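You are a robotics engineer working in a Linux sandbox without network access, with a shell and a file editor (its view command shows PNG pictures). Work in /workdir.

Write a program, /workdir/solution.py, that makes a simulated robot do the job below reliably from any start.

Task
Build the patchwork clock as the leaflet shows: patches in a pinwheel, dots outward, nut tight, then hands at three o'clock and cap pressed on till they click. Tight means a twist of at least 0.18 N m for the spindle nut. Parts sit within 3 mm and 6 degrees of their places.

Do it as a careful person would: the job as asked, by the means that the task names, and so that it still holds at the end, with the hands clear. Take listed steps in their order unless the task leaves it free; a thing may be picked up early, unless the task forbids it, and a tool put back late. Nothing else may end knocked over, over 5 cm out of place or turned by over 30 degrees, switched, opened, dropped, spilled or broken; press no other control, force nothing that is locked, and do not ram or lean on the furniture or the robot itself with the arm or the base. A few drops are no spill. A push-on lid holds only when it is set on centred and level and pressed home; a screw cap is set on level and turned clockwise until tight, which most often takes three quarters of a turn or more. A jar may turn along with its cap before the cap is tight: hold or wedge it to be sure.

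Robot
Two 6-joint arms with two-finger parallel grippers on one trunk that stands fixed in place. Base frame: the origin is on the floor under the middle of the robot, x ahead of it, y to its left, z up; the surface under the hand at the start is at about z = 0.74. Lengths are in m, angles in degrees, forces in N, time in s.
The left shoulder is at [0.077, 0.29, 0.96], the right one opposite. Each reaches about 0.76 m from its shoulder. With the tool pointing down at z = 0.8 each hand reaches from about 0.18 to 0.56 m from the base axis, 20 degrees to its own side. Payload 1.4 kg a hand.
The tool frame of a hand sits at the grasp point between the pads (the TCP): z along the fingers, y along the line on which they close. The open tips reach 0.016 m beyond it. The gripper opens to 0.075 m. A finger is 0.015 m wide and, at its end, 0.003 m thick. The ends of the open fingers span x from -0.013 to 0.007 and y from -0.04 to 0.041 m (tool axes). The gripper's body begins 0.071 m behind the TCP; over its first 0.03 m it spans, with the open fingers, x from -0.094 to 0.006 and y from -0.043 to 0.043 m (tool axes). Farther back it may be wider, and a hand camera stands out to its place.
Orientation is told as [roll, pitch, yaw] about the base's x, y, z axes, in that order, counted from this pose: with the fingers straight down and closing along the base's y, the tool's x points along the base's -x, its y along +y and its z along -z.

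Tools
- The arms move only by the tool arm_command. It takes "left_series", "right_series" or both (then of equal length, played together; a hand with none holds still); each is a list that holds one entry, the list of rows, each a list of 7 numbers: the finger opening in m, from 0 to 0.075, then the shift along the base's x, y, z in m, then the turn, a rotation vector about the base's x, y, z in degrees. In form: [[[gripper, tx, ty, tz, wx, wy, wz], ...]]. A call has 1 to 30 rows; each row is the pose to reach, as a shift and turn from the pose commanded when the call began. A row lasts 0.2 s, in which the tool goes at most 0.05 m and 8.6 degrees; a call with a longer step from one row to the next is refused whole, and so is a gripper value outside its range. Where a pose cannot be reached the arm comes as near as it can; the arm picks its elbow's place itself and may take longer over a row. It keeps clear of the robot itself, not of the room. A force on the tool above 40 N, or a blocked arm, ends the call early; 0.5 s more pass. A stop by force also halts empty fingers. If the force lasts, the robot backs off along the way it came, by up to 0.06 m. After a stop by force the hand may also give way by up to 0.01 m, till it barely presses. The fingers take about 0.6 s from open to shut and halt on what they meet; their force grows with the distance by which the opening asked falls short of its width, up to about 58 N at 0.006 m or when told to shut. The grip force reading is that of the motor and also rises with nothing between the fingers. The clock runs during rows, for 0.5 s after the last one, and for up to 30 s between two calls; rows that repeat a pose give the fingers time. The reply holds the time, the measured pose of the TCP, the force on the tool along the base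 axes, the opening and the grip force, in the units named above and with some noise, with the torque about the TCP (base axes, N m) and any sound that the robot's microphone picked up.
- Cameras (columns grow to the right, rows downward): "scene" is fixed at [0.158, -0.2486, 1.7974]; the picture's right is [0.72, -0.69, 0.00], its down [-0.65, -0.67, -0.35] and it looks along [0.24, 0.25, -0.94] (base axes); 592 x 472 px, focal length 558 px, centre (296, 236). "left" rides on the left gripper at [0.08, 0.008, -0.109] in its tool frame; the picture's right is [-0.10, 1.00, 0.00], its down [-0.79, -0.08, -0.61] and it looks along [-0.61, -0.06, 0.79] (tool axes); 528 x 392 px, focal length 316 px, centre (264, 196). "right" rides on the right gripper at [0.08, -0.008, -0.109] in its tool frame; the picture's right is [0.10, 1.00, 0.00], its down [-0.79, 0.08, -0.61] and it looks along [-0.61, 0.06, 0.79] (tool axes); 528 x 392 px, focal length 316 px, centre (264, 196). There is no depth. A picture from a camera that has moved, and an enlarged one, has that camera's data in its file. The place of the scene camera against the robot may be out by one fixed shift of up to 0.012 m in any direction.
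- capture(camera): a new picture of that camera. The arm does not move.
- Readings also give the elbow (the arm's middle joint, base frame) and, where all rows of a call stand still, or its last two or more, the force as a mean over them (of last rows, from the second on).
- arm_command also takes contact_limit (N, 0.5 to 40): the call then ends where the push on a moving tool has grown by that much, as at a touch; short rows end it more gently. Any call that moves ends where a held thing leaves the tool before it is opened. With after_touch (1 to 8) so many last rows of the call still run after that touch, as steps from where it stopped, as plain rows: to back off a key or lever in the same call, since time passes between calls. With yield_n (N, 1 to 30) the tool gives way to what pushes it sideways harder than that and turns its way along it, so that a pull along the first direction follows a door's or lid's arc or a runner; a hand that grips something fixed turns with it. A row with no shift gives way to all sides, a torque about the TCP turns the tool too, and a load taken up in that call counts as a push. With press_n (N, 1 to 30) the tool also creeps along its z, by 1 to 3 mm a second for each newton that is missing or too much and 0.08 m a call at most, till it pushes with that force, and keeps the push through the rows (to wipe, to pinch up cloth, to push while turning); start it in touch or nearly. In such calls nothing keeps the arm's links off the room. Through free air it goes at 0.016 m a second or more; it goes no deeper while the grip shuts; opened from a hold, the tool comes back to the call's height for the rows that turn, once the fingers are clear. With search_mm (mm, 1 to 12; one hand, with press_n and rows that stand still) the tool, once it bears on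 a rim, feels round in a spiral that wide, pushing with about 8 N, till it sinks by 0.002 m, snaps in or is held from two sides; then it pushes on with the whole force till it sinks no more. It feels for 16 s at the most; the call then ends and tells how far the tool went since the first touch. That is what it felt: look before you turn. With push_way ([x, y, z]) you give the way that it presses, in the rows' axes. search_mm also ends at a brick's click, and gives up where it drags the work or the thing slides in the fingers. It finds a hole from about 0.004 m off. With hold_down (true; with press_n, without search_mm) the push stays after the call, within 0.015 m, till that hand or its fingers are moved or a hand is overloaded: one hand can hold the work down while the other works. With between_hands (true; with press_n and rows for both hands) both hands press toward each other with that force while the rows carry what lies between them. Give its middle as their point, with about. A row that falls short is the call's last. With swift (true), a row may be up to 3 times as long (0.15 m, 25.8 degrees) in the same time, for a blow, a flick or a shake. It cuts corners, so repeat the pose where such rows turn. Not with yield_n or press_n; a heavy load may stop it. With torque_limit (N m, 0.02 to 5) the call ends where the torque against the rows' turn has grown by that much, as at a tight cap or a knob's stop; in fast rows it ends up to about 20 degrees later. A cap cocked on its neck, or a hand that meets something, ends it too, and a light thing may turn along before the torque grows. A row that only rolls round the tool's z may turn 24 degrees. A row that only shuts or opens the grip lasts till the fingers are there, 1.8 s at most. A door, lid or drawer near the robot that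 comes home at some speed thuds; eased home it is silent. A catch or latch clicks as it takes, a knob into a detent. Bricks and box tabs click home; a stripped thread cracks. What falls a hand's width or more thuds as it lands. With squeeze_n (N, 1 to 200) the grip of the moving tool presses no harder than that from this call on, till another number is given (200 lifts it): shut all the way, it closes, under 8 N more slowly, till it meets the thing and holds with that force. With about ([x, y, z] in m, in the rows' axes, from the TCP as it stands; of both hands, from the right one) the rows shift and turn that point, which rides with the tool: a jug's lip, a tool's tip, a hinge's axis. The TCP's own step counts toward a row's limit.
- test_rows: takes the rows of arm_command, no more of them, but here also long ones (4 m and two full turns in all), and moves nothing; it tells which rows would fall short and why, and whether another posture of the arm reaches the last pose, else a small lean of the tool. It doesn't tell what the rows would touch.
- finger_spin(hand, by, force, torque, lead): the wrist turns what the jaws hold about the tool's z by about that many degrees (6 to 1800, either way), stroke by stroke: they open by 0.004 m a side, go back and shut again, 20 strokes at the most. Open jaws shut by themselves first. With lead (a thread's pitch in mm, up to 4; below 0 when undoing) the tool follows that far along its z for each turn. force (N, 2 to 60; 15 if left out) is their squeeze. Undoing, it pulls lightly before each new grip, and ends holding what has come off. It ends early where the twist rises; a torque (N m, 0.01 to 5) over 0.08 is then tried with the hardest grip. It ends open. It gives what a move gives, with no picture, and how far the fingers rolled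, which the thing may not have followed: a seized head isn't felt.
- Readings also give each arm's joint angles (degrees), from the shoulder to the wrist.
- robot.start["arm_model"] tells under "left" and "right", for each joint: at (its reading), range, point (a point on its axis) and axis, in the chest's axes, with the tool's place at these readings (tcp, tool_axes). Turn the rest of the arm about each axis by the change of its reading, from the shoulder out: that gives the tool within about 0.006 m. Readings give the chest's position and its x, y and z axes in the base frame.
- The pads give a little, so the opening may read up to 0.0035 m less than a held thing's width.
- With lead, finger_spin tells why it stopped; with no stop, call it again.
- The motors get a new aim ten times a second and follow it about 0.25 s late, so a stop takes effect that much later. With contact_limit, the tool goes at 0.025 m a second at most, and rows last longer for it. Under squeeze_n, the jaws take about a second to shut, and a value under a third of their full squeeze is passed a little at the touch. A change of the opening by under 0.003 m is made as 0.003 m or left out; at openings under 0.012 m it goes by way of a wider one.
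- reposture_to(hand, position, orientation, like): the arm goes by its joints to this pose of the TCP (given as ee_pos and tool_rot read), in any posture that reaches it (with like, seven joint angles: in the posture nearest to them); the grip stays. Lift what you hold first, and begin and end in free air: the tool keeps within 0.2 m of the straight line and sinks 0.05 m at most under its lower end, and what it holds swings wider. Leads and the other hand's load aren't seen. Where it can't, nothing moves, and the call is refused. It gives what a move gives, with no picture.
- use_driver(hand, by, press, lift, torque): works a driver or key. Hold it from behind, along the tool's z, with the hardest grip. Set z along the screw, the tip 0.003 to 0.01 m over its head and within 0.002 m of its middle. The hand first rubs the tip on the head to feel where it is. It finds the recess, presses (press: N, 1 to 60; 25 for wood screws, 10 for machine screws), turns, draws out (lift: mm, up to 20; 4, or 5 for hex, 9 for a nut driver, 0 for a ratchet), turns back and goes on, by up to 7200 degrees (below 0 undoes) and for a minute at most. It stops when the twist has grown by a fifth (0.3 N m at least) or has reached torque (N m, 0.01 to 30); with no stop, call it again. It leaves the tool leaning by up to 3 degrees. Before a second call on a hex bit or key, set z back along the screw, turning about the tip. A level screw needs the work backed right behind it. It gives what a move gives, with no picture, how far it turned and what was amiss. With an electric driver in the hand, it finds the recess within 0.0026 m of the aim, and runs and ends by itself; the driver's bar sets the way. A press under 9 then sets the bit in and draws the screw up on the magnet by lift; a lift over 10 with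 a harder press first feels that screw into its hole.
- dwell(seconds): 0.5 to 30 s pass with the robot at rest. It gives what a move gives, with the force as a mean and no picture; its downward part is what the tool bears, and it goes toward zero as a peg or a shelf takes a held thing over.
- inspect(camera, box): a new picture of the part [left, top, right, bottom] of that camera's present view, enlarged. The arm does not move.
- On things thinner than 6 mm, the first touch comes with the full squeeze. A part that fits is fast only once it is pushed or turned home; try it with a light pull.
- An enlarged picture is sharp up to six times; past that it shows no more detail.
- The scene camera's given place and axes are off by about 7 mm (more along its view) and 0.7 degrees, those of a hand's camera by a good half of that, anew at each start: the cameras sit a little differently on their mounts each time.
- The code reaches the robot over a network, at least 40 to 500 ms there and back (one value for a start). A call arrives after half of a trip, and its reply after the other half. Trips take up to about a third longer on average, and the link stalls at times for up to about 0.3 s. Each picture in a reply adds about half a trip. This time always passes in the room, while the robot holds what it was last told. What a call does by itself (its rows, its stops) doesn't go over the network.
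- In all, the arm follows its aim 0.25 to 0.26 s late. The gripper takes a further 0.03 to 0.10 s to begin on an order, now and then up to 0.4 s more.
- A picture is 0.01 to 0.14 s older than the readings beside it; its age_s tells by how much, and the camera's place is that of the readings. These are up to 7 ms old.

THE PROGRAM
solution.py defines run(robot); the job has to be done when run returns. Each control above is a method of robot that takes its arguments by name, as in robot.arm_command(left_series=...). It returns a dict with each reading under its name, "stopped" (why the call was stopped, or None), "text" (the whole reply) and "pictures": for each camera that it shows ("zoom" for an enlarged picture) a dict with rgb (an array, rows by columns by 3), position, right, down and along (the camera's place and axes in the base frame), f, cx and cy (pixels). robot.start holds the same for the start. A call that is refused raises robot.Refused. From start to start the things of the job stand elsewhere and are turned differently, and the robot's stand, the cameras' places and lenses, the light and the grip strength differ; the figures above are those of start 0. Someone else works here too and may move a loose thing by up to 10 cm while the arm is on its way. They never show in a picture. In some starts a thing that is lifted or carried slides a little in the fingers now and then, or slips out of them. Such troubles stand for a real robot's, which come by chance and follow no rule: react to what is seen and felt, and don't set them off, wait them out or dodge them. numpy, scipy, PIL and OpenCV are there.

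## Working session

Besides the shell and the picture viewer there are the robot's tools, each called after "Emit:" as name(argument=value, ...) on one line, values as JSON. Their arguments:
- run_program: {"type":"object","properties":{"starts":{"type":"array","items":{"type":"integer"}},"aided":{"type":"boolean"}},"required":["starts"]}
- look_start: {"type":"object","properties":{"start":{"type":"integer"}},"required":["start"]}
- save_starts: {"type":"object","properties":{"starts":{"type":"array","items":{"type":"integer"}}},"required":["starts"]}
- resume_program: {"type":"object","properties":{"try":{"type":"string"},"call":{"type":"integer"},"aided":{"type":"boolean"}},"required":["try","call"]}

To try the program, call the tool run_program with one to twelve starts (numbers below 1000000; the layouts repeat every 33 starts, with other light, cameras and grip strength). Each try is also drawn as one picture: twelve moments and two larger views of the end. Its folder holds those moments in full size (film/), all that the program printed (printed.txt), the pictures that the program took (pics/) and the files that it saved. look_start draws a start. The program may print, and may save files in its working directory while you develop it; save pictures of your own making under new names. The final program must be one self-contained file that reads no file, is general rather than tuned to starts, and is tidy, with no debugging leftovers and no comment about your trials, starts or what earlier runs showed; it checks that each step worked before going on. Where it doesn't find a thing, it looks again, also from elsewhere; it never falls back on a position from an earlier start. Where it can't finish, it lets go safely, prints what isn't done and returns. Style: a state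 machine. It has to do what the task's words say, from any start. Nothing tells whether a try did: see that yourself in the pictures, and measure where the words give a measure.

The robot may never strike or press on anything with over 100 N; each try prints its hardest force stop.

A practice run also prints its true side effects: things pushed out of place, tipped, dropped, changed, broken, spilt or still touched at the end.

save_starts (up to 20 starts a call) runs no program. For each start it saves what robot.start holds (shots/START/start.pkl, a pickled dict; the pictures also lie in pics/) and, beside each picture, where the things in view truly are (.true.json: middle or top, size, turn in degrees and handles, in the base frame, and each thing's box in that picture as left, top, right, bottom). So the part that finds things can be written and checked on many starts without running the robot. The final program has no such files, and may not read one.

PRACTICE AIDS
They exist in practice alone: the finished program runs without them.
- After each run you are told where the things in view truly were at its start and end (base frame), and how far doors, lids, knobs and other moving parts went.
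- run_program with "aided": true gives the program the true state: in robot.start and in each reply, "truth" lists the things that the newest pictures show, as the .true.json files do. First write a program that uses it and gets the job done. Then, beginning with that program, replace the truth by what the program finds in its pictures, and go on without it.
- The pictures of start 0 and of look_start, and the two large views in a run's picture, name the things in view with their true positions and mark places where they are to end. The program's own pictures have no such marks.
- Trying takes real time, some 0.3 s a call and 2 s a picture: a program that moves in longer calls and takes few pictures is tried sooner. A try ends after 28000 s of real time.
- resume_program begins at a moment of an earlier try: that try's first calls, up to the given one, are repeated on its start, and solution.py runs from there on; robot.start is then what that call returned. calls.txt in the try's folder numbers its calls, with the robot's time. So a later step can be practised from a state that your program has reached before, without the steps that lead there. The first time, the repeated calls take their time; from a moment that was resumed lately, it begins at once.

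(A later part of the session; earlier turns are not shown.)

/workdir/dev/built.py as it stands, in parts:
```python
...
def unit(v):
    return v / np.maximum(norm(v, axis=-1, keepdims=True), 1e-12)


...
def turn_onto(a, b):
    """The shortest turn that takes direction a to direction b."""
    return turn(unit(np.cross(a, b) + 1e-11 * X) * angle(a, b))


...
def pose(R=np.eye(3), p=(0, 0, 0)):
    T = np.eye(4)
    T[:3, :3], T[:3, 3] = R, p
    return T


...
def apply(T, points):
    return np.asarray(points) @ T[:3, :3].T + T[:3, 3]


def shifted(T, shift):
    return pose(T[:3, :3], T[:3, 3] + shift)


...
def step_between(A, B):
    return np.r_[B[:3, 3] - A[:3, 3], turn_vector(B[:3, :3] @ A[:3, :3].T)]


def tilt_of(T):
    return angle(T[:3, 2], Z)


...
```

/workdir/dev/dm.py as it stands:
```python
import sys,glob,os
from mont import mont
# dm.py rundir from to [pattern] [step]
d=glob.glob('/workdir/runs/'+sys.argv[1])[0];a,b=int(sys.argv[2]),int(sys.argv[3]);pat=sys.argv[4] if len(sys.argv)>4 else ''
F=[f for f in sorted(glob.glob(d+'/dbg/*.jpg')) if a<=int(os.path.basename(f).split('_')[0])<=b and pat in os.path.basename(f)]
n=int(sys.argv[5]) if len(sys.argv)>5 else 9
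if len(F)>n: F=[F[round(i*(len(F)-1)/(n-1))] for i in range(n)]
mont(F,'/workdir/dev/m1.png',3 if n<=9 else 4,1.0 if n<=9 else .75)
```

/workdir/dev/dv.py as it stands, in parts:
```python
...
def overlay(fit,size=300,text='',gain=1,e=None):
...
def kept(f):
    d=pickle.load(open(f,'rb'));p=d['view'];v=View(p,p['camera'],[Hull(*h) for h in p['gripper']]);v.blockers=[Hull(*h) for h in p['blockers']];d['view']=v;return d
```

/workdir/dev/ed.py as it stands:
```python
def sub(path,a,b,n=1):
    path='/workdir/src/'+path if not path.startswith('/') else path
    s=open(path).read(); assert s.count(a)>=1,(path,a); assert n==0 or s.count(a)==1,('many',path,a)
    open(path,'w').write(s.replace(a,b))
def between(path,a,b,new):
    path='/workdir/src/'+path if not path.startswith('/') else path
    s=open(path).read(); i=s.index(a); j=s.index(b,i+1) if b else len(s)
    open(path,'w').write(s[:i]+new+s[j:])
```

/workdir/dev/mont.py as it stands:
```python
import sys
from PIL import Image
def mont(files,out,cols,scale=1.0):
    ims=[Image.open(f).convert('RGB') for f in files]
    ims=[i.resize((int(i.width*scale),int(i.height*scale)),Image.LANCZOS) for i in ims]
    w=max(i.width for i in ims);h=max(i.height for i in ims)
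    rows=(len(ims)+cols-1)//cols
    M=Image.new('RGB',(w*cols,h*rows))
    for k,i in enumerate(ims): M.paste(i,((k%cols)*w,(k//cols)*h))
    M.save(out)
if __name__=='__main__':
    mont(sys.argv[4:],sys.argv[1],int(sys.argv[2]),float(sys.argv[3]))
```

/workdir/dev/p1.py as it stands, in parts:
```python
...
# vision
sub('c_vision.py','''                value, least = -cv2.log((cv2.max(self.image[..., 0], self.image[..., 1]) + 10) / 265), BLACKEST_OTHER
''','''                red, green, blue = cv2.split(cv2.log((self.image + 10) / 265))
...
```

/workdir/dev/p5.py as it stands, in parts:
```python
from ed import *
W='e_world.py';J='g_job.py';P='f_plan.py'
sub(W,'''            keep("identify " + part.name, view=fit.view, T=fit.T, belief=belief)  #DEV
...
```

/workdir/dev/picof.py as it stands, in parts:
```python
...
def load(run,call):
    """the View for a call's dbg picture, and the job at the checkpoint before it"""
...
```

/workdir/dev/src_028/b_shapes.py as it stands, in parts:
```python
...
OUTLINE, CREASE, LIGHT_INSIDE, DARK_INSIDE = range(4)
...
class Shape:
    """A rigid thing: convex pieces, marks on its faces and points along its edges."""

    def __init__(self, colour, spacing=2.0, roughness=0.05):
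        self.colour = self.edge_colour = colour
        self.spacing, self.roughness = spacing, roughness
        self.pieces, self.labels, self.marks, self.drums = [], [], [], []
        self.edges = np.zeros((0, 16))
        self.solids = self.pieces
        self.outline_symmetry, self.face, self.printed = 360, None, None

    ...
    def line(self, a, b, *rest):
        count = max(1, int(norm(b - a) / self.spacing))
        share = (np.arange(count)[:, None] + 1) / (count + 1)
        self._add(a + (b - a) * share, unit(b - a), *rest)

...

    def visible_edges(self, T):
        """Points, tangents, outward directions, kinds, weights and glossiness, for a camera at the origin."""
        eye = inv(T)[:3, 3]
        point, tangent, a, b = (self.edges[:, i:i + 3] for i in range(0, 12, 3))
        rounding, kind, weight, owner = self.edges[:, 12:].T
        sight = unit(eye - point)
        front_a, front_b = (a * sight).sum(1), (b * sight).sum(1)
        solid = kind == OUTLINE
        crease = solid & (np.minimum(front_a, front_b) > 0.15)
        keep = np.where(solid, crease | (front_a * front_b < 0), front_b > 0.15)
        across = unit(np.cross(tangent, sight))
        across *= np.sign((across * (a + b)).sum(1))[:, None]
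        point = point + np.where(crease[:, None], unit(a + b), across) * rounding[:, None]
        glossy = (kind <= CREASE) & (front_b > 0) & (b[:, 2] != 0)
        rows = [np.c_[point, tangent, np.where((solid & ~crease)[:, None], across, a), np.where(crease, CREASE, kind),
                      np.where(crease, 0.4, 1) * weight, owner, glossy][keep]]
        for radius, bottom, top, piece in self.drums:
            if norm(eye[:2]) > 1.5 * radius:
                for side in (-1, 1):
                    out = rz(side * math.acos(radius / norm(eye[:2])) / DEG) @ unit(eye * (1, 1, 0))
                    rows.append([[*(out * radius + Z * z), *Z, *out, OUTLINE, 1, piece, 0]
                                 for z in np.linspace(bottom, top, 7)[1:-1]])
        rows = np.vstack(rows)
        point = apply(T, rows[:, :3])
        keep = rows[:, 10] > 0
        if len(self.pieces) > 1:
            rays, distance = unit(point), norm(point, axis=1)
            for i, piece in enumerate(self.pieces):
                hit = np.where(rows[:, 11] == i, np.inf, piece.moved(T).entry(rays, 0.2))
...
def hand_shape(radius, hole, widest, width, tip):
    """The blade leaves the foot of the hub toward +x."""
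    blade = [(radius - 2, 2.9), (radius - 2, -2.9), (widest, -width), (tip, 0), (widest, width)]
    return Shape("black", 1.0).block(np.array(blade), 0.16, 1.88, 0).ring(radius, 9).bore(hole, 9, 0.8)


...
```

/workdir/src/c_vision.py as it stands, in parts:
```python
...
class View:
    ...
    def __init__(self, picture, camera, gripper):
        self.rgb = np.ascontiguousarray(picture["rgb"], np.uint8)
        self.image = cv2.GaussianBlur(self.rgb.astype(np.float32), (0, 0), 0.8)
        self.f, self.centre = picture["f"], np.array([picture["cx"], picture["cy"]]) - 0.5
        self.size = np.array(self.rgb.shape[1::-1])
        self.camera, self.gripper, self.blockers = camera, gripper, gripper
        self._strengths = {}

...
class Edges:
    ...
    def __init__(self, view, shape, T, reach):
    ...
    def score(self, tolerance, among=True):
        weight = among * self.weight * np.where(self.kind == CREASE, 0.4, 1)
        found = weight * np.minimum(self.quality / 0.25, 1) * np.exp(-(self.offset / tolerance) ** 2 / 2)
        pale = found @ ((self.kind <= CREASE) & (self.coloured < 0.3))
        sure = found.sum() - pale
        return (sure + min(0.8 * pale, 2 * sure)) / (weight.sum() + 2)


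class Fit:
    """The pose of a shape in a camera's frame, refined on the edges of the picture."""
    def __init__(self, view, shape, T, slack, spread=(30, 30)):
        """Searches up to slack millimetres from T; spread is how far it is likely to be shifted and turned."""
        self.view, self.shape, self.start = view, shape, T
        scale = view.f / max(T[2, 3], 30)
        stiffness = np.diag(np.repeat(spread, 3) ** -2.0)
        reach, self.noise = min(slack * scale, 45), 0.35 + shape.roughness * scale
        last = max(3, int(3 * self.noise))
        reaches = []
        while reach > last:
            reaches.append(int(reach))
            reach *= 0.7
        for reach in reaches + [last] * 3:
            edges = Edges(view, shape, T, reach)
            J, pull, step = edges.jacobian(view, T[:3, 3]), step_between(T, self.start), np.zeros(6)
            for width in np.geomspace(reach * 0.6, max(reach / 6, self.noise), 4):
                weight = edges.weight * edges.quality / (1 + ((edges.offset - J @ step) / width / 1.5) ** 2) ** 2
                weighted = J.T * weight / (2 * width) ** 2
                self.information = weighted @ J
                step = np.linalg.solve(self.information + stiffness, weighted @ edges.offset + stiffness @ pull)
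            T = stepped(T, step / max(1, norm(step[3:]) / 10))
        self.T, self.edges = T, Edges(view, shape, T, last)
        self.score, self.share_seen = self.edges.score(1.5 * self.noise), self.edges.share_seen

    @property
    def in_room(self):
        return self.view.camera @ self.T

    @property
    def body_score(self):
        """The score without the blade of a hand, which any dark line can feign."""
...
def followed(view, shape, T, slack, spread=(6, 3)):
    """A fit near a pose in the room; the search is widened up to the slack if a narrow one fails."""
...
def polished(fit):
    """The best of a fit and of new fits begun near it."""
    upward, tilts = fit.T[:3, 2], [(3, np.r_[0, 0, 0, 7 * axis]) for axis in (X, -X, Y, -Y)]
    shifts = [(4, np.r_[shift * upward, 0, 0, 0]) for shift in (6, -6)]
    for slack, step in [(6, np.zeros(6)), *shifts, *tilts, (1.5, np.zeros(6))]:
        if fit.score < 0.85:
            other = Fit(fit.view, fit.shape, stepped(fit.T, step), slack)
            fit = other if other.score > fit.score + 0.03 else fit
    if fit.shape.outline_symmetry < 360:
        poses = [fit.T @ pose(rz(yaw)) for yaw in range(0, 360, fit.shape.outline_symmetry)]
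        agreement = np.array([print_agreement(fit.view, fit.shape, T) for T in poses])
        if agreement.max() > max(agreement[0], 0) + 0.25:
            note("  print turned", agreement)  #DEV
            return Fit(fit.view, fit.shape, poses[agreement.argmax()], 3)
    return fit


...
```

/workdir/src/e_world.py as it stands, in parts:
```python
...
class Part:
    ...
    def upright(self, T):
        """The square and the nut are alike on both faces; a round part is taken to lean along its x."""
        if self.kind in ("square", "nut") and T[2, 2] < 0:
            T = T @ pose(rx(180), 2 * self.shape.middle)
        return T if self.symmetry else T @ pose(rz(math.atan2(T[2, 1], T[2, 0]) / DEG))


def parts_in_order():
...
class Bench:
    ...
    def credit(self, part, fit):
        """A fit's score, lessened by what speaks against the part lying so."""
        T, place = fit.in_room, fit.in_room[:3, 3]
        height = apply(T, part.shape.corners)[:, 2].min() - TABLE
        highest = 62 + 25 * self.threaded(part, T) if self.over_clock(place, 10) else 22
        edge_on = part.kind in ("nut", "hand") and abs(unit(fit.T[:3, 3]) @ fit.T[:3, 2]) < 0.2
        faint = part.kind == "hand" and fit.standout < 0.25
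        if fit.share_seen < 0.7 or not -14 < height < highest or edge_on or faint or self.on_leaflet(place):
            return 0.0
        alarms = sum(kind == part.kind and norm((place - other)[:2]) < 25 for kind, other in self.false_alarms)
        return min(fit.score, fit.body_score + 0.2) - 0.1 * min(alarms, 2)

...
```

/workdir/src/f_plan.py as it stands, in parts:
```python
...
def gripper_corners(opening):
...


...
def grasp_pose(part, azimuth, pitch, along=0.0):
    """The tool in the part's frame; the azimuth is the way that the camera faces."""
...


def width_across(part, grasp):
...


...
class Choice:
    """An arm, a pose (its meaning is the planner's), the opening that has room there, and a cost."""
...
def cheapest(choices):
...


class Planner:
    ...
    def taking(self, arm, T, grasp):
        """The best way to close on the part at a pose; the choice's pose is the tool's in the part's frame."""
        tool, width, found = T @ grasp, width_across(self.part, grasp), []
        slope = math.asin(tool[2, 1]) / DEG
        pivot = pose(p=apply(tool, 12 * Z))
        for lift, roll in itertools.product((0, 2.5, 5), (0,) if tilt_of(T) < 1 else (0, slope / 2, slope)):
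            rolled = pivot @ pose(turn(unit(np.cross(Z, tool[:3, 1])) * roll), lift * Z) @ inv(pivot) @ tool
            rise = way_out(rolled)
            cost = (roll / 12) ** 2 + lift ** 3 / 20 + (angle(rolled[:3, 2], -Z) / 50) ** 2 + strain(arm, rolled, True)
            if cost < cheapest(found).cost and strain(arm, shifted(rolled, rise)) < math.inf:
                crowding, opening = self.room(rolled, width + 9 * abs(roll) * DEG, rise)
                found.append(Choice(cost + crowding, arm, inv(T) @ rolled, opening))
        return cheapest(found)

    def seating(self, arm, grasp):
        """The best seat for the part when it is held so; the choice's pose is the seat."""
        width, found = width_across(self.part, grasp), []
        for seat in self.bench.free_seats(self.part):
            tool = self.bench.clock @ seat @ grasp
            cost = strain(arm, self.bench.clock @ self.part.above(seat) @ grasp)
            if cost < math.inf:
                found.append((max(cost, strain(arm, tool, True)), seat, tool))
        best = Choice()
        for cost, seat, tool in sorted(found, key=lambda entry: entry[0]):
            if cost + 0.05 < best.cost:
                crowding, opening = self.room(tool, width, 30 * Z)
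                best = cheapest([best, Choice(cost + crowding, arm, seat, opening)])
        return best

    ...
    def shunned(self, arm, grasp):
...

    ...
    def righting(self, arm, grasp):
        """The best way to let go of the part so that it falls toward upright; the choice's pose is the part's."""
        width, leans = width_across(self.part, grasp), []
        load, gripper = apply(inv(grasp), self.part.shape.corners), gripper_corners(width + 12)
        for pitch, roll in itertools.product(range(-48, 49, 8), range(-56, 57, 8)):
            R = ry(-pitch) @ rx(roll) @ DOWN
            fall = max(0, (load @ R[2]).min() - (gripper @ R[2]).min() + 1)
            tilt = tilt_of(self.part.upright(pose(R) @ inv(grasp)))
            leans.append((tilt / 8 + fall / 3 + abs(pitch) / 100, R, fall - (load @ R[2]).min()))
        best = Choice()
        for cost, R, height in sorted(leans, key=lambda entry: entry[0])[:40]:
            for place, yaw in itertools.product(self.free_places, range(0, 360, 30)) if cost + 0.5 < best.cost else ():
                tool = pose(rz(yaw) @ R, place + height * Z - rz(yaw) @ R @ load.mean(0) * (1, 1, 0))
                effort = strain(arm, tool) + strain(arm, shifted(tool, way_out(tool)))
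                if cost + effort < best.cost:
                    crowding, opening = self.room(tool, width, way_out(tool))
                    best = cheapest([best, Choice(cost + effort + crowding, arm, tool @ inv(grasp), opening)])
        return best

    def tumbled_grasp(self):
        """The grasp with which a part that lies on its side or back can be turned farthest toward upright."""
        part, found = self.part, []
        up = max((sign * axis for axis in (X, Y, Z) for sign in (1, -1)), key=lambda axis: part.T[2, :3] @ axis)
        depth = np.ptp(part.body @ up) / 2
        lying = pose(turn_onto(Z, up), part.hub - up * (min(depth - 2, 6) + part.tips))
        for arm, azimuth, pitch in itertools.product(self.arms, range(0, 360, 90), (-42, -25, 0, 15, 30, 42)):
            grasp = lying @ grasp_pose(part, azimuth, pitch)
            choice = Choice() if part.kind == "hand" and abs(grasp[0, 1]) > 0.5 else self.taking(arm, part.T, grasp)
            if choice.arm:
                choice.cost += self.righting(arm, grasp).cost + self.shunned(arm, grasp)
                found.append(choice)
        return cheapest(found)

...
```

```bash
cd /workdir; for s in 36 56 89 54; do echo == $s; sed -n '/PART minute hand 1$/,$p' runs/031_start$s/trace.txt | grep -E "TROUBLE|\] plan |approach [0-9]|righting|staging|seating|set down|  held" | cut -c1-170 | head -24; done; cd dev;  python3 dm.py 031_start36 425 500 minute-hand 16
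```

```text
== 36
[300] plan right 9.07 open 15.00 [-5.52 10.58  4.5 ] q [ 37.17  31.12 125.55  18.96 -20.69  54.92] pitch -108.91
[303] approach 0.61 [ 0.    0.    4.08  1.23 -3.72 -2.88] [ -5.93  -0.28 -13.86   0.     0.     0.  ] 1.59
[336] TROUBLE the right arm does not get to where it should
[399] plan left 11.35 open 25.03 [-5.24 12.73  4.54] q [-57.1   59.99  69.21  15.02 -18.33 -27.26] pitch 37.69
[405] approach 0.60 [0.   0.   6.84 8.28 0.69 0.27] [ 1.24 -9.76 -3.29  0.    0.    0.  ] 0.56
[436]   held 0.89 0.55 [ 0.16 -0.21 -0.73 -0.32  0.85  0.25] w 8.40
[436] seating none
[436] staging none
[436] righting left 5.42 open 25.11 [274.57  85.8  777.3 ]
[440] set down [ 4.55 -0.66 -3.5  -0.08  0.05  0.41] [ 0.7 -1.1  1.3]
[448] plan left 14.37 open 31.86 [ 5.52 -0.18 -9.43] q [-38.1   60.42  78.62  66.76 -16.17  24.85] pitch 155.00
[451] approach 0.92 [ 0.    0.    0.18 -1.05  0.32  0.06] [-2.34  0.66  1.57  0.    0.    0.  ] 0.03
[474]   held 0.93 0.78 [-0.06 -0.22 -0.02 -1.11 -1.15  0.42] w 14.80
[474] seating none
[474] staging none
[474] righting left 13.92 open 31.87 [282.83 -75.01 750.23]
[479] set down [ 2.05 -3.62  1.78 -1.45 -0.22 -0.42] [-1.3  2.   3. ]
[488] plan right 12.29 open 31.75 [-5.52 -0.06 -9.43] q [ 36.82  47.78  95.58  51.41   8.94 -27.62] pitch 155.00
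[491] approach 0.88 [ 0.    0.    0.19  0.77 -1.61 -0.07] [-2.32 -0.94  1.15  0.    0.    0.  ] 0.00
[506]   held 0.94 0.88 [-0.03  0.11  0.15  3.69 -0.1   0.95] w 15.00
[506] seating none
[506] staging none
[506] righting right 12.26 open 32.29 [284.6   -2.35 796.99]
[510] set down [ 0.4   1.41 -0.98  0.78 -0.05 -0.05] [-1.8  0.4  2.4]
== 56
[231] plan right 6.59 open 15.04 [-8.4   9.24  4.46] q [-21.59  36.46 135.19  11.73  38.62 -77.94] pitch 142.41
[235] approach 0.72 [ 0.    0.    0.46 14.4  -1.59 -0.22] [ -6.39   2.89 -12.98   0.     0.     0.  ] inf
[236] plan right 7.55 open 15.00 [-1.42 11.09  4.5 ] q [  1.55  22.95 132.79  18.05  25.95  75.73] pitch -105.32
[240] approach 0.72 [  0.     0.     1.93 -17.25   3.54   0.36] [-2.36  5.81 -8.9   0.    0.    0.  ] 2.15
[241] plan right 6.81 open 25.00 [-5.39 12.72  4.45] q [ -3.75  21.2  136.7   13.97  35.11  80.06] pitch -80.71
[244] approach 0.74 [ 0.    0.    0.87 -1.14 -0.04  0.11] [-3.78  0.24 -7.85  0.    0.    0.  ] 0.28
[257]   held 0.84 0.65 [-0.78  0.25 -0.44 -0.61 -0.01  0.25] w 8.50
[257] seating none
[257] staging none
[257] righting right 5.24 open 25.18 [ 287.9  -139.8   780.43]
[262] set down [ 3.32  0.51 -4.31  0.14 -0.73 -0.1 ] [-0.2  0.1  0.5]
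[281] plan left 5.74 open 25.00 [-3.4  11.08  4.5 ] q [-54.4   60.38  64.52  60.87 -26.95 -91.32] pitch 126.43
[287] approach 0.85 [ 0.    0.   -0.08  1.16 -0.32 -1.23] [-0.53 -3.27  2.47  0.    0.    0.  ] 0.00
[306]   held 0.84 0.23 [ 0.8   0.02 -1.14  0.35  0.15  0.63] w 8.50
[306] seating none
[306] staging none
[306] righting left 5.24 open 25.20 [ 277.35 -132.48  761.84]
[310] set down [ 0.84 -2.45 -0.02 -1.34  0.11 -0.26] [0.  0.5 1.7]
[326] plan right 15.84 open 31.70 [  5.22  -0.17 -11.91] q [ 14.86  41.31 117.79  39.6   26.9  -38.19] pitch 155.00
[329] approach 0.76 [ 0.    0.   -0.15 -0.58  0.25  0.07] [-4.96  0.21 -2.71  0.    0.    0.  ] 0.59
[342]   held 0.93 0.80 [-0.23  0.15  0.16 -0.08 -1.16  1.98] w 14.70
[342] seating none
[342] staging none
[342] righting right 14.12 open 31.89 [ 279.81 -145.79  750.28]
== 89
[315] plan right 5.53 open 25.00 [-5.83 13.06  4.48] q [-11.39  24.57 137.99  14.74  19.18 -92.4 ] pitch 41.53
[318] approach 0.82 [  0.     0.    13.01 -11.94   3.99   0.41] [ -3.79   0.04 -23.27   0.     0.     0.  ] 0.00
[319] plan right 5.78 open 25.00 [-3.4  11.08  4.5 ] q [ 10.97  20.87 129.83  23.31  10.77  65.35] pitch -71.74
[323] approach 0.47 [0.   0.   0.34 0.09 1.18 0.12] [-0.73 -0.04  0.58  0.    0.    0.  ] 0.00
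[339] TROUBLE the minute hand is not in the fingers
[352] plan right 6.66 open 19.00 [-0.5   9.95  4.5 ] q [   2.71   23.    132.86   24.52   -3.26 -105.82] pitch 129.85
[355] approach 0.88 [ 0.    0.    1.5  -1.73  0.68 -0.05] [-2.58  0.37 -7.39  0.    0.    0.  ] 1.19
[366]   held 0.87 0.86 [ 1.12  0.96 -1.64 -0.04  1.5   1.64] w 8.60
[366] seating none
[366] staging none
[366] righting right 4.79 open 25.45 [287.62 -78.03 756.15]
[371] set down [ 5.19  0.99 -3.27 -0.21 -0.44 -0.59] [0.1 1.1 1.8]
[379] plan left 0.57 open 31.70 [-1.03  0.   18.31] q [-56.88  50.04  83.72  50.98 -11.18 -85.26] pitch 12.00
[384] approach 0.91 [ 0.   0.  -0.  -0.  -0.  -0.4] [ 0.89 -2.27  1.52 -0.57 -0.06  0.  ] 0.00
[395]   held 0.97 0.83 [-0.04 -0.06 -0.13 -0.3   0.12 -0.47] w 14.70
[395] seating left 0.41 open 31.76 [ 0.  0. 39.]
[399]   held 0.78 0.83 [ 0.17  0.03 -0.33 -0.2  -0.2   0.06] w 14.70
[401]   held 0.80 0.83 [ 0.07 -0.01 -0.08  0.04  0.02 -0.02] w 14.70
[412]   held 0.90 0.84 [ 0.18  0.04 -0.27 -0.06 -0.06  0.  ] w 14.70
[424]   held 0.94 0.76 [ 0.46  0.03 -0.62  0.04  0.21  0.  ] w 14.70
== 54
[203] plan right 2.00 open 32.77 [-1.01 -0.77 17.24] q [ 12.44  27.89 120.26  23.31  -5.33 -43.83] pitch -0.05
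[209] approach 0.85 [ 0.01 -0.71  0.76 -0.51  0.07 -0.3 ] [ 0.6   0.94 -1.38  0.    0.    0.  ] 0.00
[220]   held 0.95 0.83 [ 1.14  0.15 -0.22 -0.96  1.39  8.19] w 14.00
[220] seating right 2.31 open 31.98 [ 0.  0. 39.]
[224]   held 0.90 0.83 [-0.21  0.08  0.13  0.28 -0.56 -0.31] w 14.00
[226]   held 0.90 0.83 [-0.   -0.02 -0.01  0.04 -0.04 -0.01] w 14.00
[230]   held 0.91 0.83 [ 0.04 -0.05  0.11 -0.03  0.49  0.03] w 14.00
[237]   held 0.91 0.83 [ 0.01  0.01 -0.    0.09  0.11 -0.09] w 14.00
[246]   held 0.89 0.83 [-0.08 -0.02  0.09  0.09 -0.15 -0.12] w 14.00
[250]   held 0.88 0.83 [-0.03  0.06  0.02  0.12 -0.07 -0.11] w 14.00
[257]   held 0.90 0.83 [ 0.01 -0.08 -0.02  0.3  -0.   -0.01] w 14.00
[262]   held 0.89 0.83 [ 0.01  0.02 -0.02  0.04 -0.04 -0.08] w 14.00
[270]   held 0.90 0.74 [-0.09 -0.03  0.23 -0.13  0.13 -0.08] w 14.00
```

View /workdir/dev/m1.png

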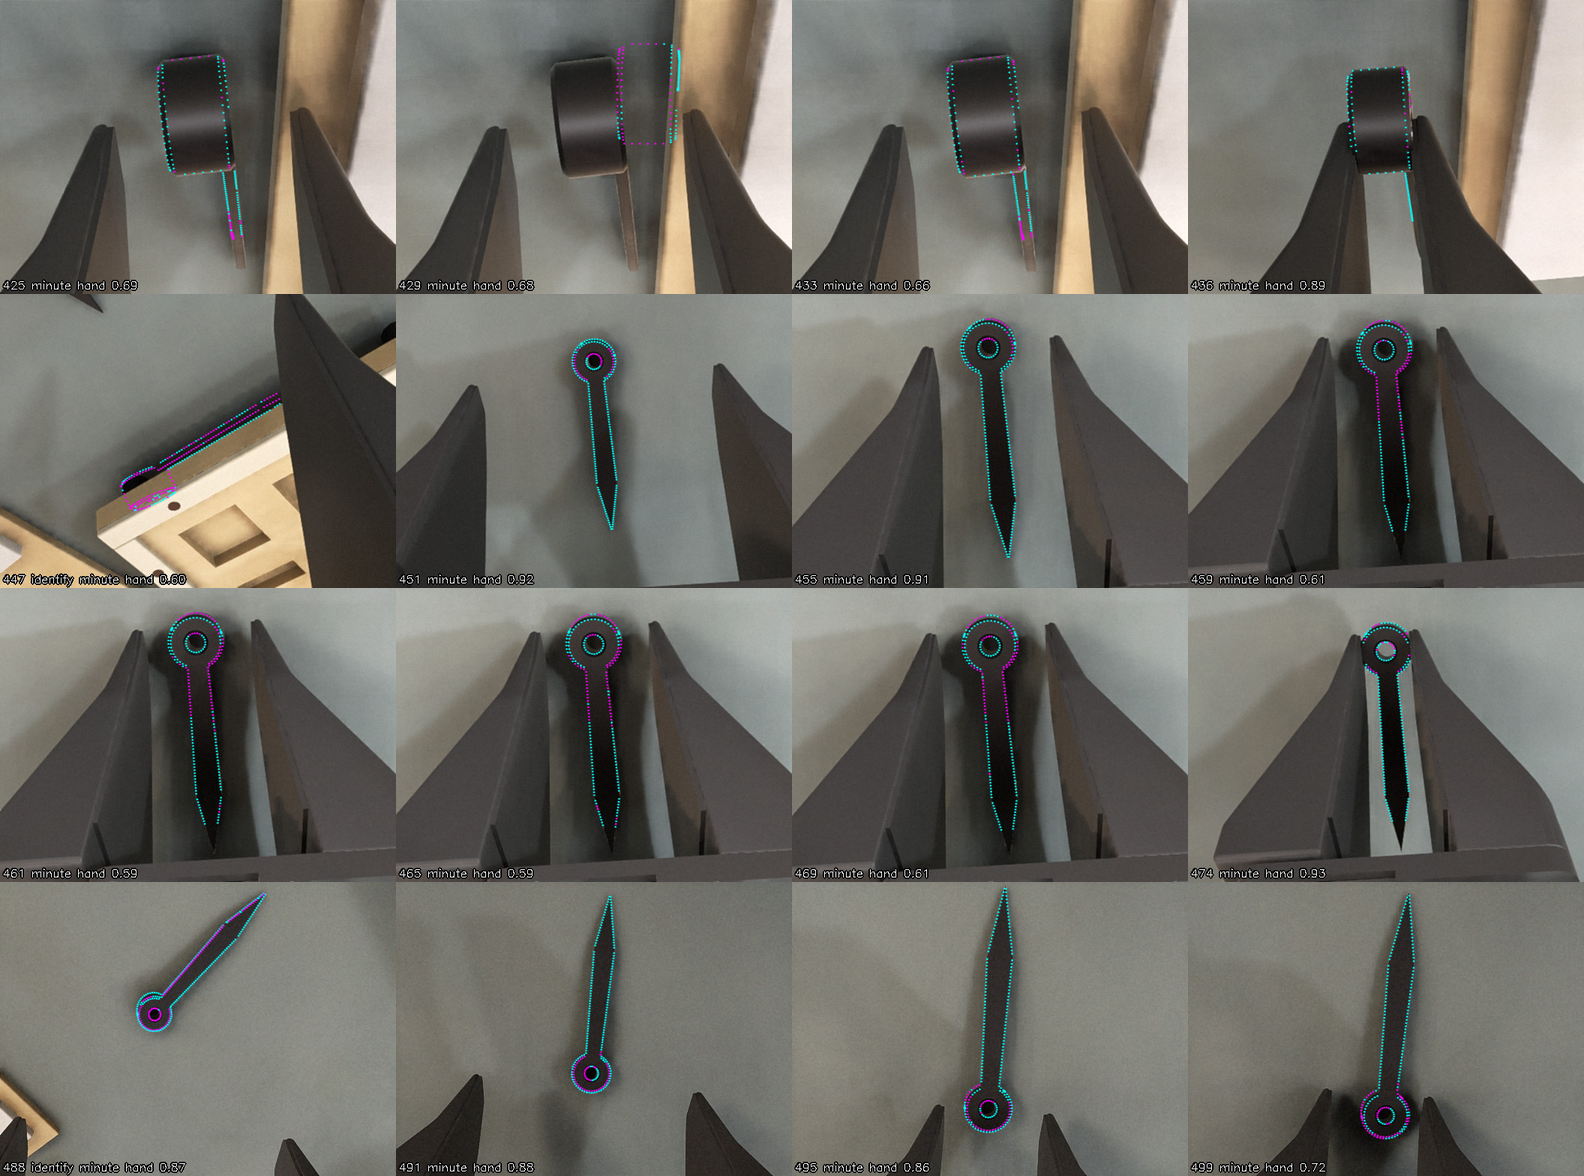

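```bash
cd /workdir/dev; cp -r ../src ../src_c7; python3 - <<'E'
from ed import *
sub('b_shapes.py','''    def visible_edges(self, T):
''','''    def edge_on(self, T):
        """Whether a camera at the origin sees the shape's level faces as mere lines."""
        return abs(unit(T[:3, 3]) @ T[:3, 2]) < 0.2

    def visible_edges(self, T):
''')
sub('b_shapes.py','''*Z, *out, OUTLINE, 1, piece, 0]''','''*Z, *out, OUTLINE, flank_weight, piece, 0]''')
sub('b_shapes.py','''        for radius, bottom, top, piece in self.drums:
''','''        flank_weight = 6 if self.bladed and self.edge_on(T) else 1
        for radius, bottom, top, piece in self.drums:
''')
sub('b_shapes.py','''    def __init__(self, colour, spacing=2.0, roughness=0.05):
        self.colour = self.edge_colour = colour
        self.spacing, self.roughness = spacing, roughness
''','''    def __init__(self, colour, spacing=2.0, roughness=0.05, bladed=False):
        self.colour = self.edge_colour = colour
        self.spacing, self.roughness, self.bladed = spacing, roughness, bladed
''')
sub('b_shapes.py','''Shape("black", 1.0).block''','''Shape("black", 1.0, bladed=True).block''')
sub('c_vision.py','''        stiffness = np.diag(np.repeat(spread, 3) ** -2.0)
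''','''        stiffness = np.diag(np.repeat(spread, 3) ** -2.0)
        if shape.bladed and shape.edge_on(T):
            stiffness[3:, 3:] += 10 * np.outer(T[:3, 2], T[:3, 2])
''')
sub('c_vision.py','''self.edges.share_seen

    @property
''','''self.edges.share_seen
        if shape.bladed and shape.edge_on(T):
            # Only the two ends of its hub tell a hand that is seen edge-on from any dark line.
            ends = np.abs(self.edges.normal @ unit(T[:2, 2])) < 0.3
            self.score *= min(self.edges.score(2.5 * self.noise, ends) + 0.15, 1)

    @property
''')
sub('e_world.py','''edge_on = part.kind in ("nut", "hand") and abs(unit(fit.T[:3, 3]) @ fit.T[:3, 2]) < 0.2''','''edge_on = part.kind in ("nut", "hand") and part.shape.edge_on(fit.T)''')
E
cat > eo2.py <<'E'
from picof import *
D=pickle.load(open('eo1.pkl','rb'));sh=parts_in_order()[11].shape
good={'69':[d for d in D if d[1]==792 and '69' in d[0]][0][4],'56':[d for d in D if d[1]==235][0][4]};good['36']=good['69'];good['89']=[d for d in D if d[1]==318][0][4]
ims=[]
for run,c,st,v,T in D:
    if tilt_of(T)>130: continue
    s=run[9:]
    if not(s=='56' and c>280): T=pose(good[s][:3,:3],T[:3,3] if st=='pick' else good[s][:3,3])
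    if st=='pick' and s=='69' and c>500: continue
    fit=followed(v,sh,T,14 if st=='approach' else 9,(6,6) if st=='approach' else (4,4));s0=fit.score
    fit=polished(fit);e=step_between(T,fit.in_room)
    print(s,c,st,'%.2f %.2f'%(s0,fit.score),fit.in_room[:3,3],e[3:],'cos %.2f'%abs(unit(fit.T[:3,3])@fit.T[:3,2]))
    ims.append(overlay(fit,200,f'{s}/{c}'))
cols=8
while len(ims)%cols: ims.append(ims[0]*0)
cv2.imwrite('m1.png',np.vstack([np.hstack(ims[i:i+cols]) for i in range(0,len(ims),cols)])[...,::-1])
E
python3 eo2.py
```

```text
69 343 approach 0.83 0.83 [ 349.33 -204.55  744.76] [ 0.1  -1.99 -0.19] cos 0.15
69 345 pick 0.85 0.85 [ 349.73 -204.39  745.67] [ 0.41  0.08 -0.05] cos 0.30
69 371 pick 0.81 0.81 [ 349.5  -204.77  744.67] [ 0.21  0.18 -0.22] cos 0.27
69 452 approach 0.90 0.90 [ 348.64 -203.89  743.79] [ 0.03 -0.15  0.02] cos 0.01
69 454 pick 0.91 0.91 [ 348.46 -202.67  744.15] [-0.01  0.38  0.18] cos 0.01
69 484 pick 0.90 0.90 [ 348.48 -203.03  743.76] [-0.03  0.74  0.15] cos 0.01
69 565 approach 0.48 0.56 [ 352.8  -215.11  750.51] [ 6.97 -2.37  1.93] cos 0.04
69 572 approach 0.83 0.83 [ 348.92 -209.91  743.14] [ 0.19 -3.04  0.13] cos 0.03
69 684 approach 0.83 0.83 [ 348.11 -205.52  745.56] [-0.53  0.55  0.1 ] cos 0.21
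69 688 approach 0.63 0.63 [ 347.85 -205.44  744.16] [ 0.03 -0.56 -0.  ] cos 0.07
69 693 approach 0.74 0.74 [ 346.26 -209.08  742.97] [-0.04  1.36  0.49] cos 0.07
69 777 approach 0.45 0.51 [ 353.21 -215.17  750.23] [ 2.14 -3.28  1.62] cos 0.06
69 792 approach 0.67 0.67 [ 346.79 -203.83  743.98] [-0.02  0.29  0.02] cos 0.01
69 880 approach 0.67 0.67 [ 347.17 -204.93  744.21] [-0.02  0.37  0.01] cos 0.00
69 894 approach 0.82 0.82 [ 351.73 -213.69  750.4 ] [ 0.04 -1.22  0.26] cos 0.01
36 303 approach 0.73 0.73 [ 350.94 -203.31  741.92] [-0.07  1.33 -0.05] cos 0.18
36 305 pick 0.88 0.88 [ 350.21 -202.82  745.76] [0.06 0.59 0.07] cos 0.27
36 331 pick 0.81 0.81 [ 350.19 -204.01  744.78] [-0.59  1.06 -0.27] cos 0.25
36 405 approach 0.50 0.62 [ 352.99 -213.13  751.29] [ 0.57  0.9  -1.37] cos 0.02
36 407 pick 0.89 0.89 [ 352.38 -211.96  751.16] [-0.   -0.07  0.46] cos 0.01
36 431 pick 0.79 0.79 [ 352.15 -212.19  751.64] [ 0.   -0.65  0.39] cos 0.01
56 235 approach 0.72 0.77 [ 333.18 -267.73  735.07] [ 0.32  3.04 -0.3 ] cos 0.04
56 240 approach 0.71 0.79 [ 336.96 -264.73  741.5 ] [-6.36  3.06  0.61] cos 0.07
56 244 approach 0.54 0.63 [ 339.72 -256.42  732.86] [-7.59 -0.74  1.21] cos 0.06
56 246 pick 0.47 0.47 [ 338.24 -262.55  739.65] [-0.54 -1.21 -2.41] cos 0.10
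56 252 pick 0.40 0.52 [ 338.12 -260.28  738.98] [ 5.61 -3.34 -0.87] cos 0.10
56 287 approach 0.85 0.85 [ 293.76 -136.7   749.16] [ 0.63  0.38 -1.22] cos 0.03
56 289 pick 0.83 0.86 [ 292.59 -136.53  749.28] [ 4.09 -5.63 -0.66] cos 0.03
56 301 pick 0.80 0.83 [ 293.09 -136.56  750.01] [ 4.01 -5.56 -0.56] cos 0.02
89 318 approach 0.83 0.83 [ 334.12 -269.23  740.06] [-0.06 -0.18  0.73] cos 0.01
89 323 approach 0.71 0.71 [ 337.48 -266.19  743.07] [-0.22 -0.7   0.86] cos 0.04
89 325 pick 0.80 0.87 [ 336.72 -267.59  744.98] [0.38 1.32 0.46] cos 0.06
89 333 pick 0.26 0.26 [ 339.32 -267.06  766.18] [1.39 4.18 0.16] cos 0.02
89 355 approach 0.91 0.91 [ 334.58 -270.58  742.02] [0.12 0.36 0.56] cos 0.02
89 357 pick 0.88 0.88 [ 334.36 -269.23  742.61] [-0.19 -0.59  1.04] cos 0.02
89 361 pick 0.87 0.87 [ 334.07 -269.65  741.91] [0.47 1.44 0.49] cos 0.02
```

View /workdir/dev/m1.png

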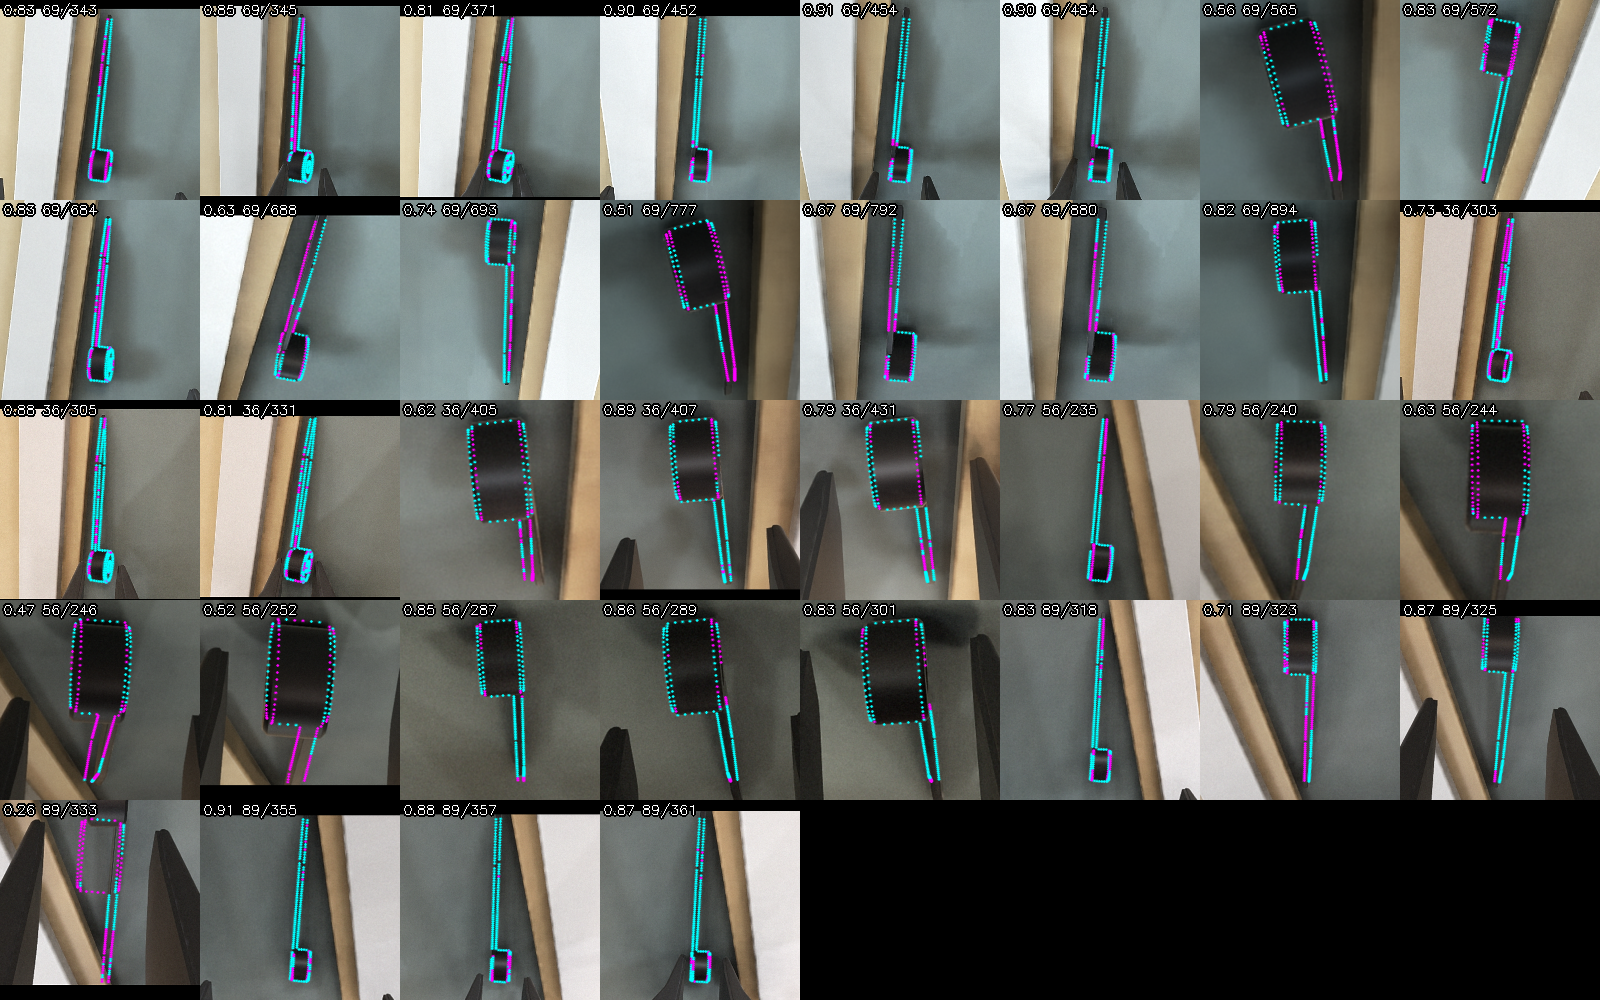

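```bash
cd /workdir/dev; python3 - <<'E'
from ed import *
between('f_plan.py','''        width, leans = width_across(self.part, grasp), []
        load, gripper''','''        best = Choice()
        for cost, R, height''','''        part, width, leans = self.part, width_across(self.part, grasp), []
        load, gripper = apply(inv(grasp), part.shape.corners), gripper_corners(width + 12)
        for pitch, roll in itertools.product(range(-64, 65, 8), range(-56, 57, 8)):
            R = rx(roll) @ ry(-pitch) @ DOWN
            height = max(-(load @ R[2]).min(), 1 - (gripper @ R[2]).min())
            tilt = tilt_of(part.upright(pose(R) @ inv(grasp)))
            falling = apply(inv(grasp), part.body) if part.shape.bladed and tilt < 70 else load
            leans.append((tilt / 8 + (height + (falling @ R[2]).min()) / 3 + abs(pitch) / 100, R, height))
''')
sub('f_plan.py','entry[0])[:40]:','entry[0])[:80]:')
between('f_plan.py','''        depth = np.ptp(part.body @ up) / 2''','''        return cheapest(found)

    def first_grasp''','''        past_middle = min(np.ptp(part.body @ up) / 2 - 2, 6)
        lying = pose(turn_onto(Z, up), part.hub - up * part.tips)
        for arm, azimuth, pitch in itertools.product(self.arms, range(0, 360, 90), (-42, -25, 0, 15, 30, 42)):
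            grasp = lying @ grasp_pose(part, azimuth, pitch)
            by_faces, along_blade = abs(grasp[2, 1]) > 0.5, part.shape.bladed and abs(grasp[0, 1]) > 0.5
            grasp = grasp if by_faces else shifted(grasp, -up * past_middle)
            choice = Choice() if along_blade else self.taking(arm, part.T, grasp)
            if choice.arm:
                poor_view = part.shape.bladed and by_faces and grasp[0, 0] < 0
                choice.cost += self.righting(arm, grasp).cost + self.shunned(arm, grasp) + 1.5 * poor_view
                found.append(choice)
''')
sub('c_vision.py','''    if fit.shape.outline_symmetry < 360:
''','''    if fit.shape.bladed and not fit.shape.edge_on(fit.T) and fit.score < 0.85:
        sight = inv(fit.T)[:3, 3]
        mirrored = rx(2 * math.atan2(-sight[1], sight[2]) / DEG)
        for R in (mirrored, rx(180), mirrored @ rx(180)):
            starts.append(fit.T @ pose(R, 3 * Z - 3 * R @ Z))
    if fit.shape.outline_symmetry < 360:
''') if 0 else None
E
cat > eo3.py <<'E'
from picof import *
P=parts_in_order()
def alts(fit):
    sight = inv(fit.T)[:3, 3]
    mirrored = rx(2 * math.atan2(-sight[1], sight[2]) / DEG)
    return [Fit(fit.view,fit.shape,fit.T @ pose(R, 2 * Z - 2 * R @ Z),3) for R in (mirrored, rx(180), mirrored @ rx(180))]
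for f in sorted(glob.glob('../runs/03[01]_*/keep/*identify*hand*')):
    k=kept(f)
    if k['belief']>.5:
        fit=Fit(k['view'],P[k['index']].shape,k['T'],1)
        if fit.shape.edge_on(fit.T) or fit.standout<.25: continue
        print(f[8:19],f[25:29],'%.2f %.2f t%.0f'%(k['belief'],fit.score,tilt_of(fit.in_room)),'|',*['%.2f t%.0f '%(a.score,tilt_of(a.in_room)) for a in alts(fit)])
E
python3 eo3.py
```

```text
030_start36 0132 0.85 0.85 t18 | 0.85 t18  0.61 t157  0.61 t158 
030_start46 0132 0.86 0.86 t39 | 0.48 t43  0.52 t142  0.65 t135 
030_start46 0133 0.93 0.92 t12 | 0.92 t12  0.69 t169  0.70 t163 
030_start52 0175 0.88 0.88 t1 | 0.49 t33  0.54 t179  0.78 t141 
030_start52 0187 0.88 0.88 t14 | 0.88 t14  0.86 t168  0.86 t165 
030_start54 0133 0.88 0.88 t1 | 0.88 t1  0.67 t172  0.67 t172 
030_start54 0139 0.82 0.82 t166 | 0.84 t164  0.80 t14  0.80 t14 
030_start55 0127 0.88 0.88 t1 | 0.88 t1  0.60 t170  0.67 t144 
030_start55 0132 0.89 0.89 t1 | 0.89 t1  0.82 t165  0.83 t163 
030_start56 0099 0.95 0.95 t1 | 0.29 t92  0.42 t163  0.47 t107 
030_start56 0135 0.85 0.85 t91 | 0.63 t119  0.65 t91  0.78 t56 
030_start60 0128 0.89 0.89 t0 | 0.89 t0  0.59 t172  0.66 t144 
030_start60 0142 0.74 0.74 t20 | 0.74 t20  0.72 t152  0.72 t152 
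030_start61 0150 0.79 0.78 t26 | 0.79 t26  0.57 t157  0.58 t165 
030_start62 0135 0.92 0.92 t1 | 0.92 t1  0.76 t167  0.89 t159 
030_start62 0138 0.83 0.83 t31 | 0.53 t33  0.56 t149  0.74 t141 
030_start62 0146 0.80 0.80 t31 | 0.62 t37  0.63 t145  0.64 t123 
030_start62 0154 0.81 0.81 t31 | 0.61 t36  0.62 t141  0.64 t122 
030_start62 0162 0.87 0.87 t31 | 0.50 t42  0.60 t152  0.68 t132 
030_start63 0139 0.82 0.82 t41 | 0.34 t72  0.35 t149  0.58 t110 
030_start63 0157 0.84 0.83 t6 | 0.83 t6  0.64 t171  0.71 t157 
030_start69 0142 0.82 0.82 t18 | 0.81 t18  0.55 t155  0.55 t171 
030_start89 0106 0.94 0.94 t1 | 0.28 t90  0.37 t169  0.37 t103 
030_start89 0147 0.80 0.80 t91 | 0.52 t119  0.54 t85  0.71 t58 
031_start36 0127 0.84 0.84 t18 | 0.84 t18  0.59 t157  0.59 t158 
031_start36 0298 0.60 0.69 t103 | 0.59 t34  0.28 t57  0.70 t146 
031_start36 0397 0.60 0.60 t90 | 0.61 t34  0.61 t76  0.69 t145 
031_start36 0448 0.86 0.86 t173 | 0.74 t170  0.68 t21  0.74 t46 
031_start36 0448 0.81 0.86 t173 | 0.74 t170  0.68 t21  0.74 t46 
031_start36 0488 0.87 0.87 t174 | 0.82 t178  0.70 t13  0.82 t24 
031_start36 0488 0.80 0.87 t175 | 0.82 t176  0.70 t13  0.82 t24 
031_start36 0516 0.90 0.90 t1 | 0.90 t1  0.77 t164  0.76 t164 
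031_start36 0516 0.85 0.90 t1 | 0.90 t1  0.77 t164  0.76 t164 
031_start54 0121 0.84 0.84 t1 | 0.84 t1  0.65 t171  0.65 t171 
031_start54 0132 0.92 0.91 t11 | 0.91 t11  0.81 t166  0.82 t166 
031_start56 0135 0.90 0.89 t0 | 0.89 t0  0.69 t171  0.69 t171 
031_start56 0158 0.86 0.85 t90 | 0.62 t122  0.63 t91  0.76 t51 
031_start56 0281 0.89 0.89 t91 | 0.64 t129  0.66 t90  0.76 t49 
031_start56 0281 0.84 0.89 t91 | 0.64 t129  0.66 t90  0.77 t49 
031_start56 0326 0.87 0.87 t172 | 0.87 t172  0.71 t15  0.73 t16 
031_start56 0326 0.82 0.87 t172 | 0.87 t172  0.71 t15  0.73 t16 
031_start56 0366 0.84 0.83 t173 | 0.83 t173  0.60 t19  0.73 t39 
031_start56 0366 0.79 0.83 t173 | 0.83 t173  0.60 t19  0.73 t39 
031_start56 0400 0.89 0.89 t2 | 0.89 t2  0.76 t169  0.76 t169 
031_start56 0400 0.84 0.89 t2 | 0.89 t2  0.76 t169  0.76 t169 
031_start61 0189 0.74 0.74 t27 | 0.74 t27  0.70 t152  0.70 t152 
031_start61 0232 0.64 0.74 t27 | 0.74 t27  0.67 t154  0.68 t155 
031_start61 0232 0.59 0.74 t27 | 0.74 t27  0.68 t154  0.68 t155 
031_start61 0368 0.90 0.90 t1 | 0.90 t1  0.78 t165  0.78 t164 
031_start61 0368 0.85 0.90 t1 | 0.90 t1  0.78 t165  0.78 t164 
031_start69 0120 0.53 0.54 t26 | 0.29 t44  0.21 t148  0.32 t133 
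031_start69 0151 0.77 0.78 t18 | 0.36 t37  0.41 t164  0.39 t161 
031_start69 0334 0.60 0.70 t103 | 0.62 t34  0.28 t57  0.70 t146 
031_start69 0335 0.57 0.68 t103 | 0.62 t33  0.25 t56  0.68 t146 
031_start69 0335 0.52 0.68 t103 | 0.62 t33  0.25 t56  0.68 t146 
031_start69 0444 0.59 0.59 t90 | 0.62 t34  0.60 t75  0.69 t145 
031_start69 0553 0.61 0.69 t103 | 0.62 t33  0.21 t59  0.70 t147 
031_start69 0554 0.57 0.67 t103 | 0.62 t33  0.24 t57  0.68 t147 
031_start69 0675 0.58 0.69 t103 | 0.60 t34  0.59 t78  0.68 t145 
031_start69 0676 0.57 0.67 t103 | 0.62 t34  0.58 t79  0.67 t145 
031_start69 0676 0.52 0.67 t103 | 0.62 t34  0.58 t79  0.67 t145 
031_start69 0681 0.53 0.69 t144 | 0.22 t61  0.63 t37  0.67 t103 
031_start69 0765 0.59 0.68 t103 | 0.61 t34  0.58 t78  0.68 t145 
031_start69 0765 0.54 0.68 t103 | 0.61 t34  0.58 t78  0.68 t145 
031_start69 0766 0.57 0.68 t103 | 0.62 t34  0.59 t77  0.67 t145 
031_start69 0766 0.52 0.68 t103 | 0.62 t34  0.59 t77  0.67 t145 
031_start69 0789 0.83 0.83 t90 | 0.44 t55  0.26 t76  0.81 t115 
031_start69 0789 0.78 0.83 t90 | 0.44 t55  0.26 t76  0.81 t115 
031_start69 0872 0.61 0.61 t90 | 0.61 t34  0.60 t78  0.67 t145 
031_start69 0888 0.84 0.83 t90 | 0.42 t54  0.38 t77  0.81 t116 
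031_start69 0888 0.79 0.83 t90 | 0.42 t54  0.38 t77  0.81 t116 
031_start89 0181 0.90 0.90 t1 | 0.90 t1  0.67 t171  0.67 t171 
031_start89 0314 0.80 0.80 t91 | 0.28 t109  0.67 t88  0.72 t66 
031_start89 0314 0.75 0.80 t91 | 0.28 t109  0.67 t88  0.72 t66 
031_start89 0345 0.75 0.74 t91 | 0.28 t121  0.37 t76  0.58 t51 
031_start89 0345 0.70 0.74 t91 | 0.28 t121  0.37 t76  0.58 t51 
031_start89 0379 0.92 0.92 t1 | 0.92 t1  0.83 t173  0.83 t173 
031_start89 0379 0.87 0.92 t1 | 0.92 t1  0.83 t173  0.83 t173 
```

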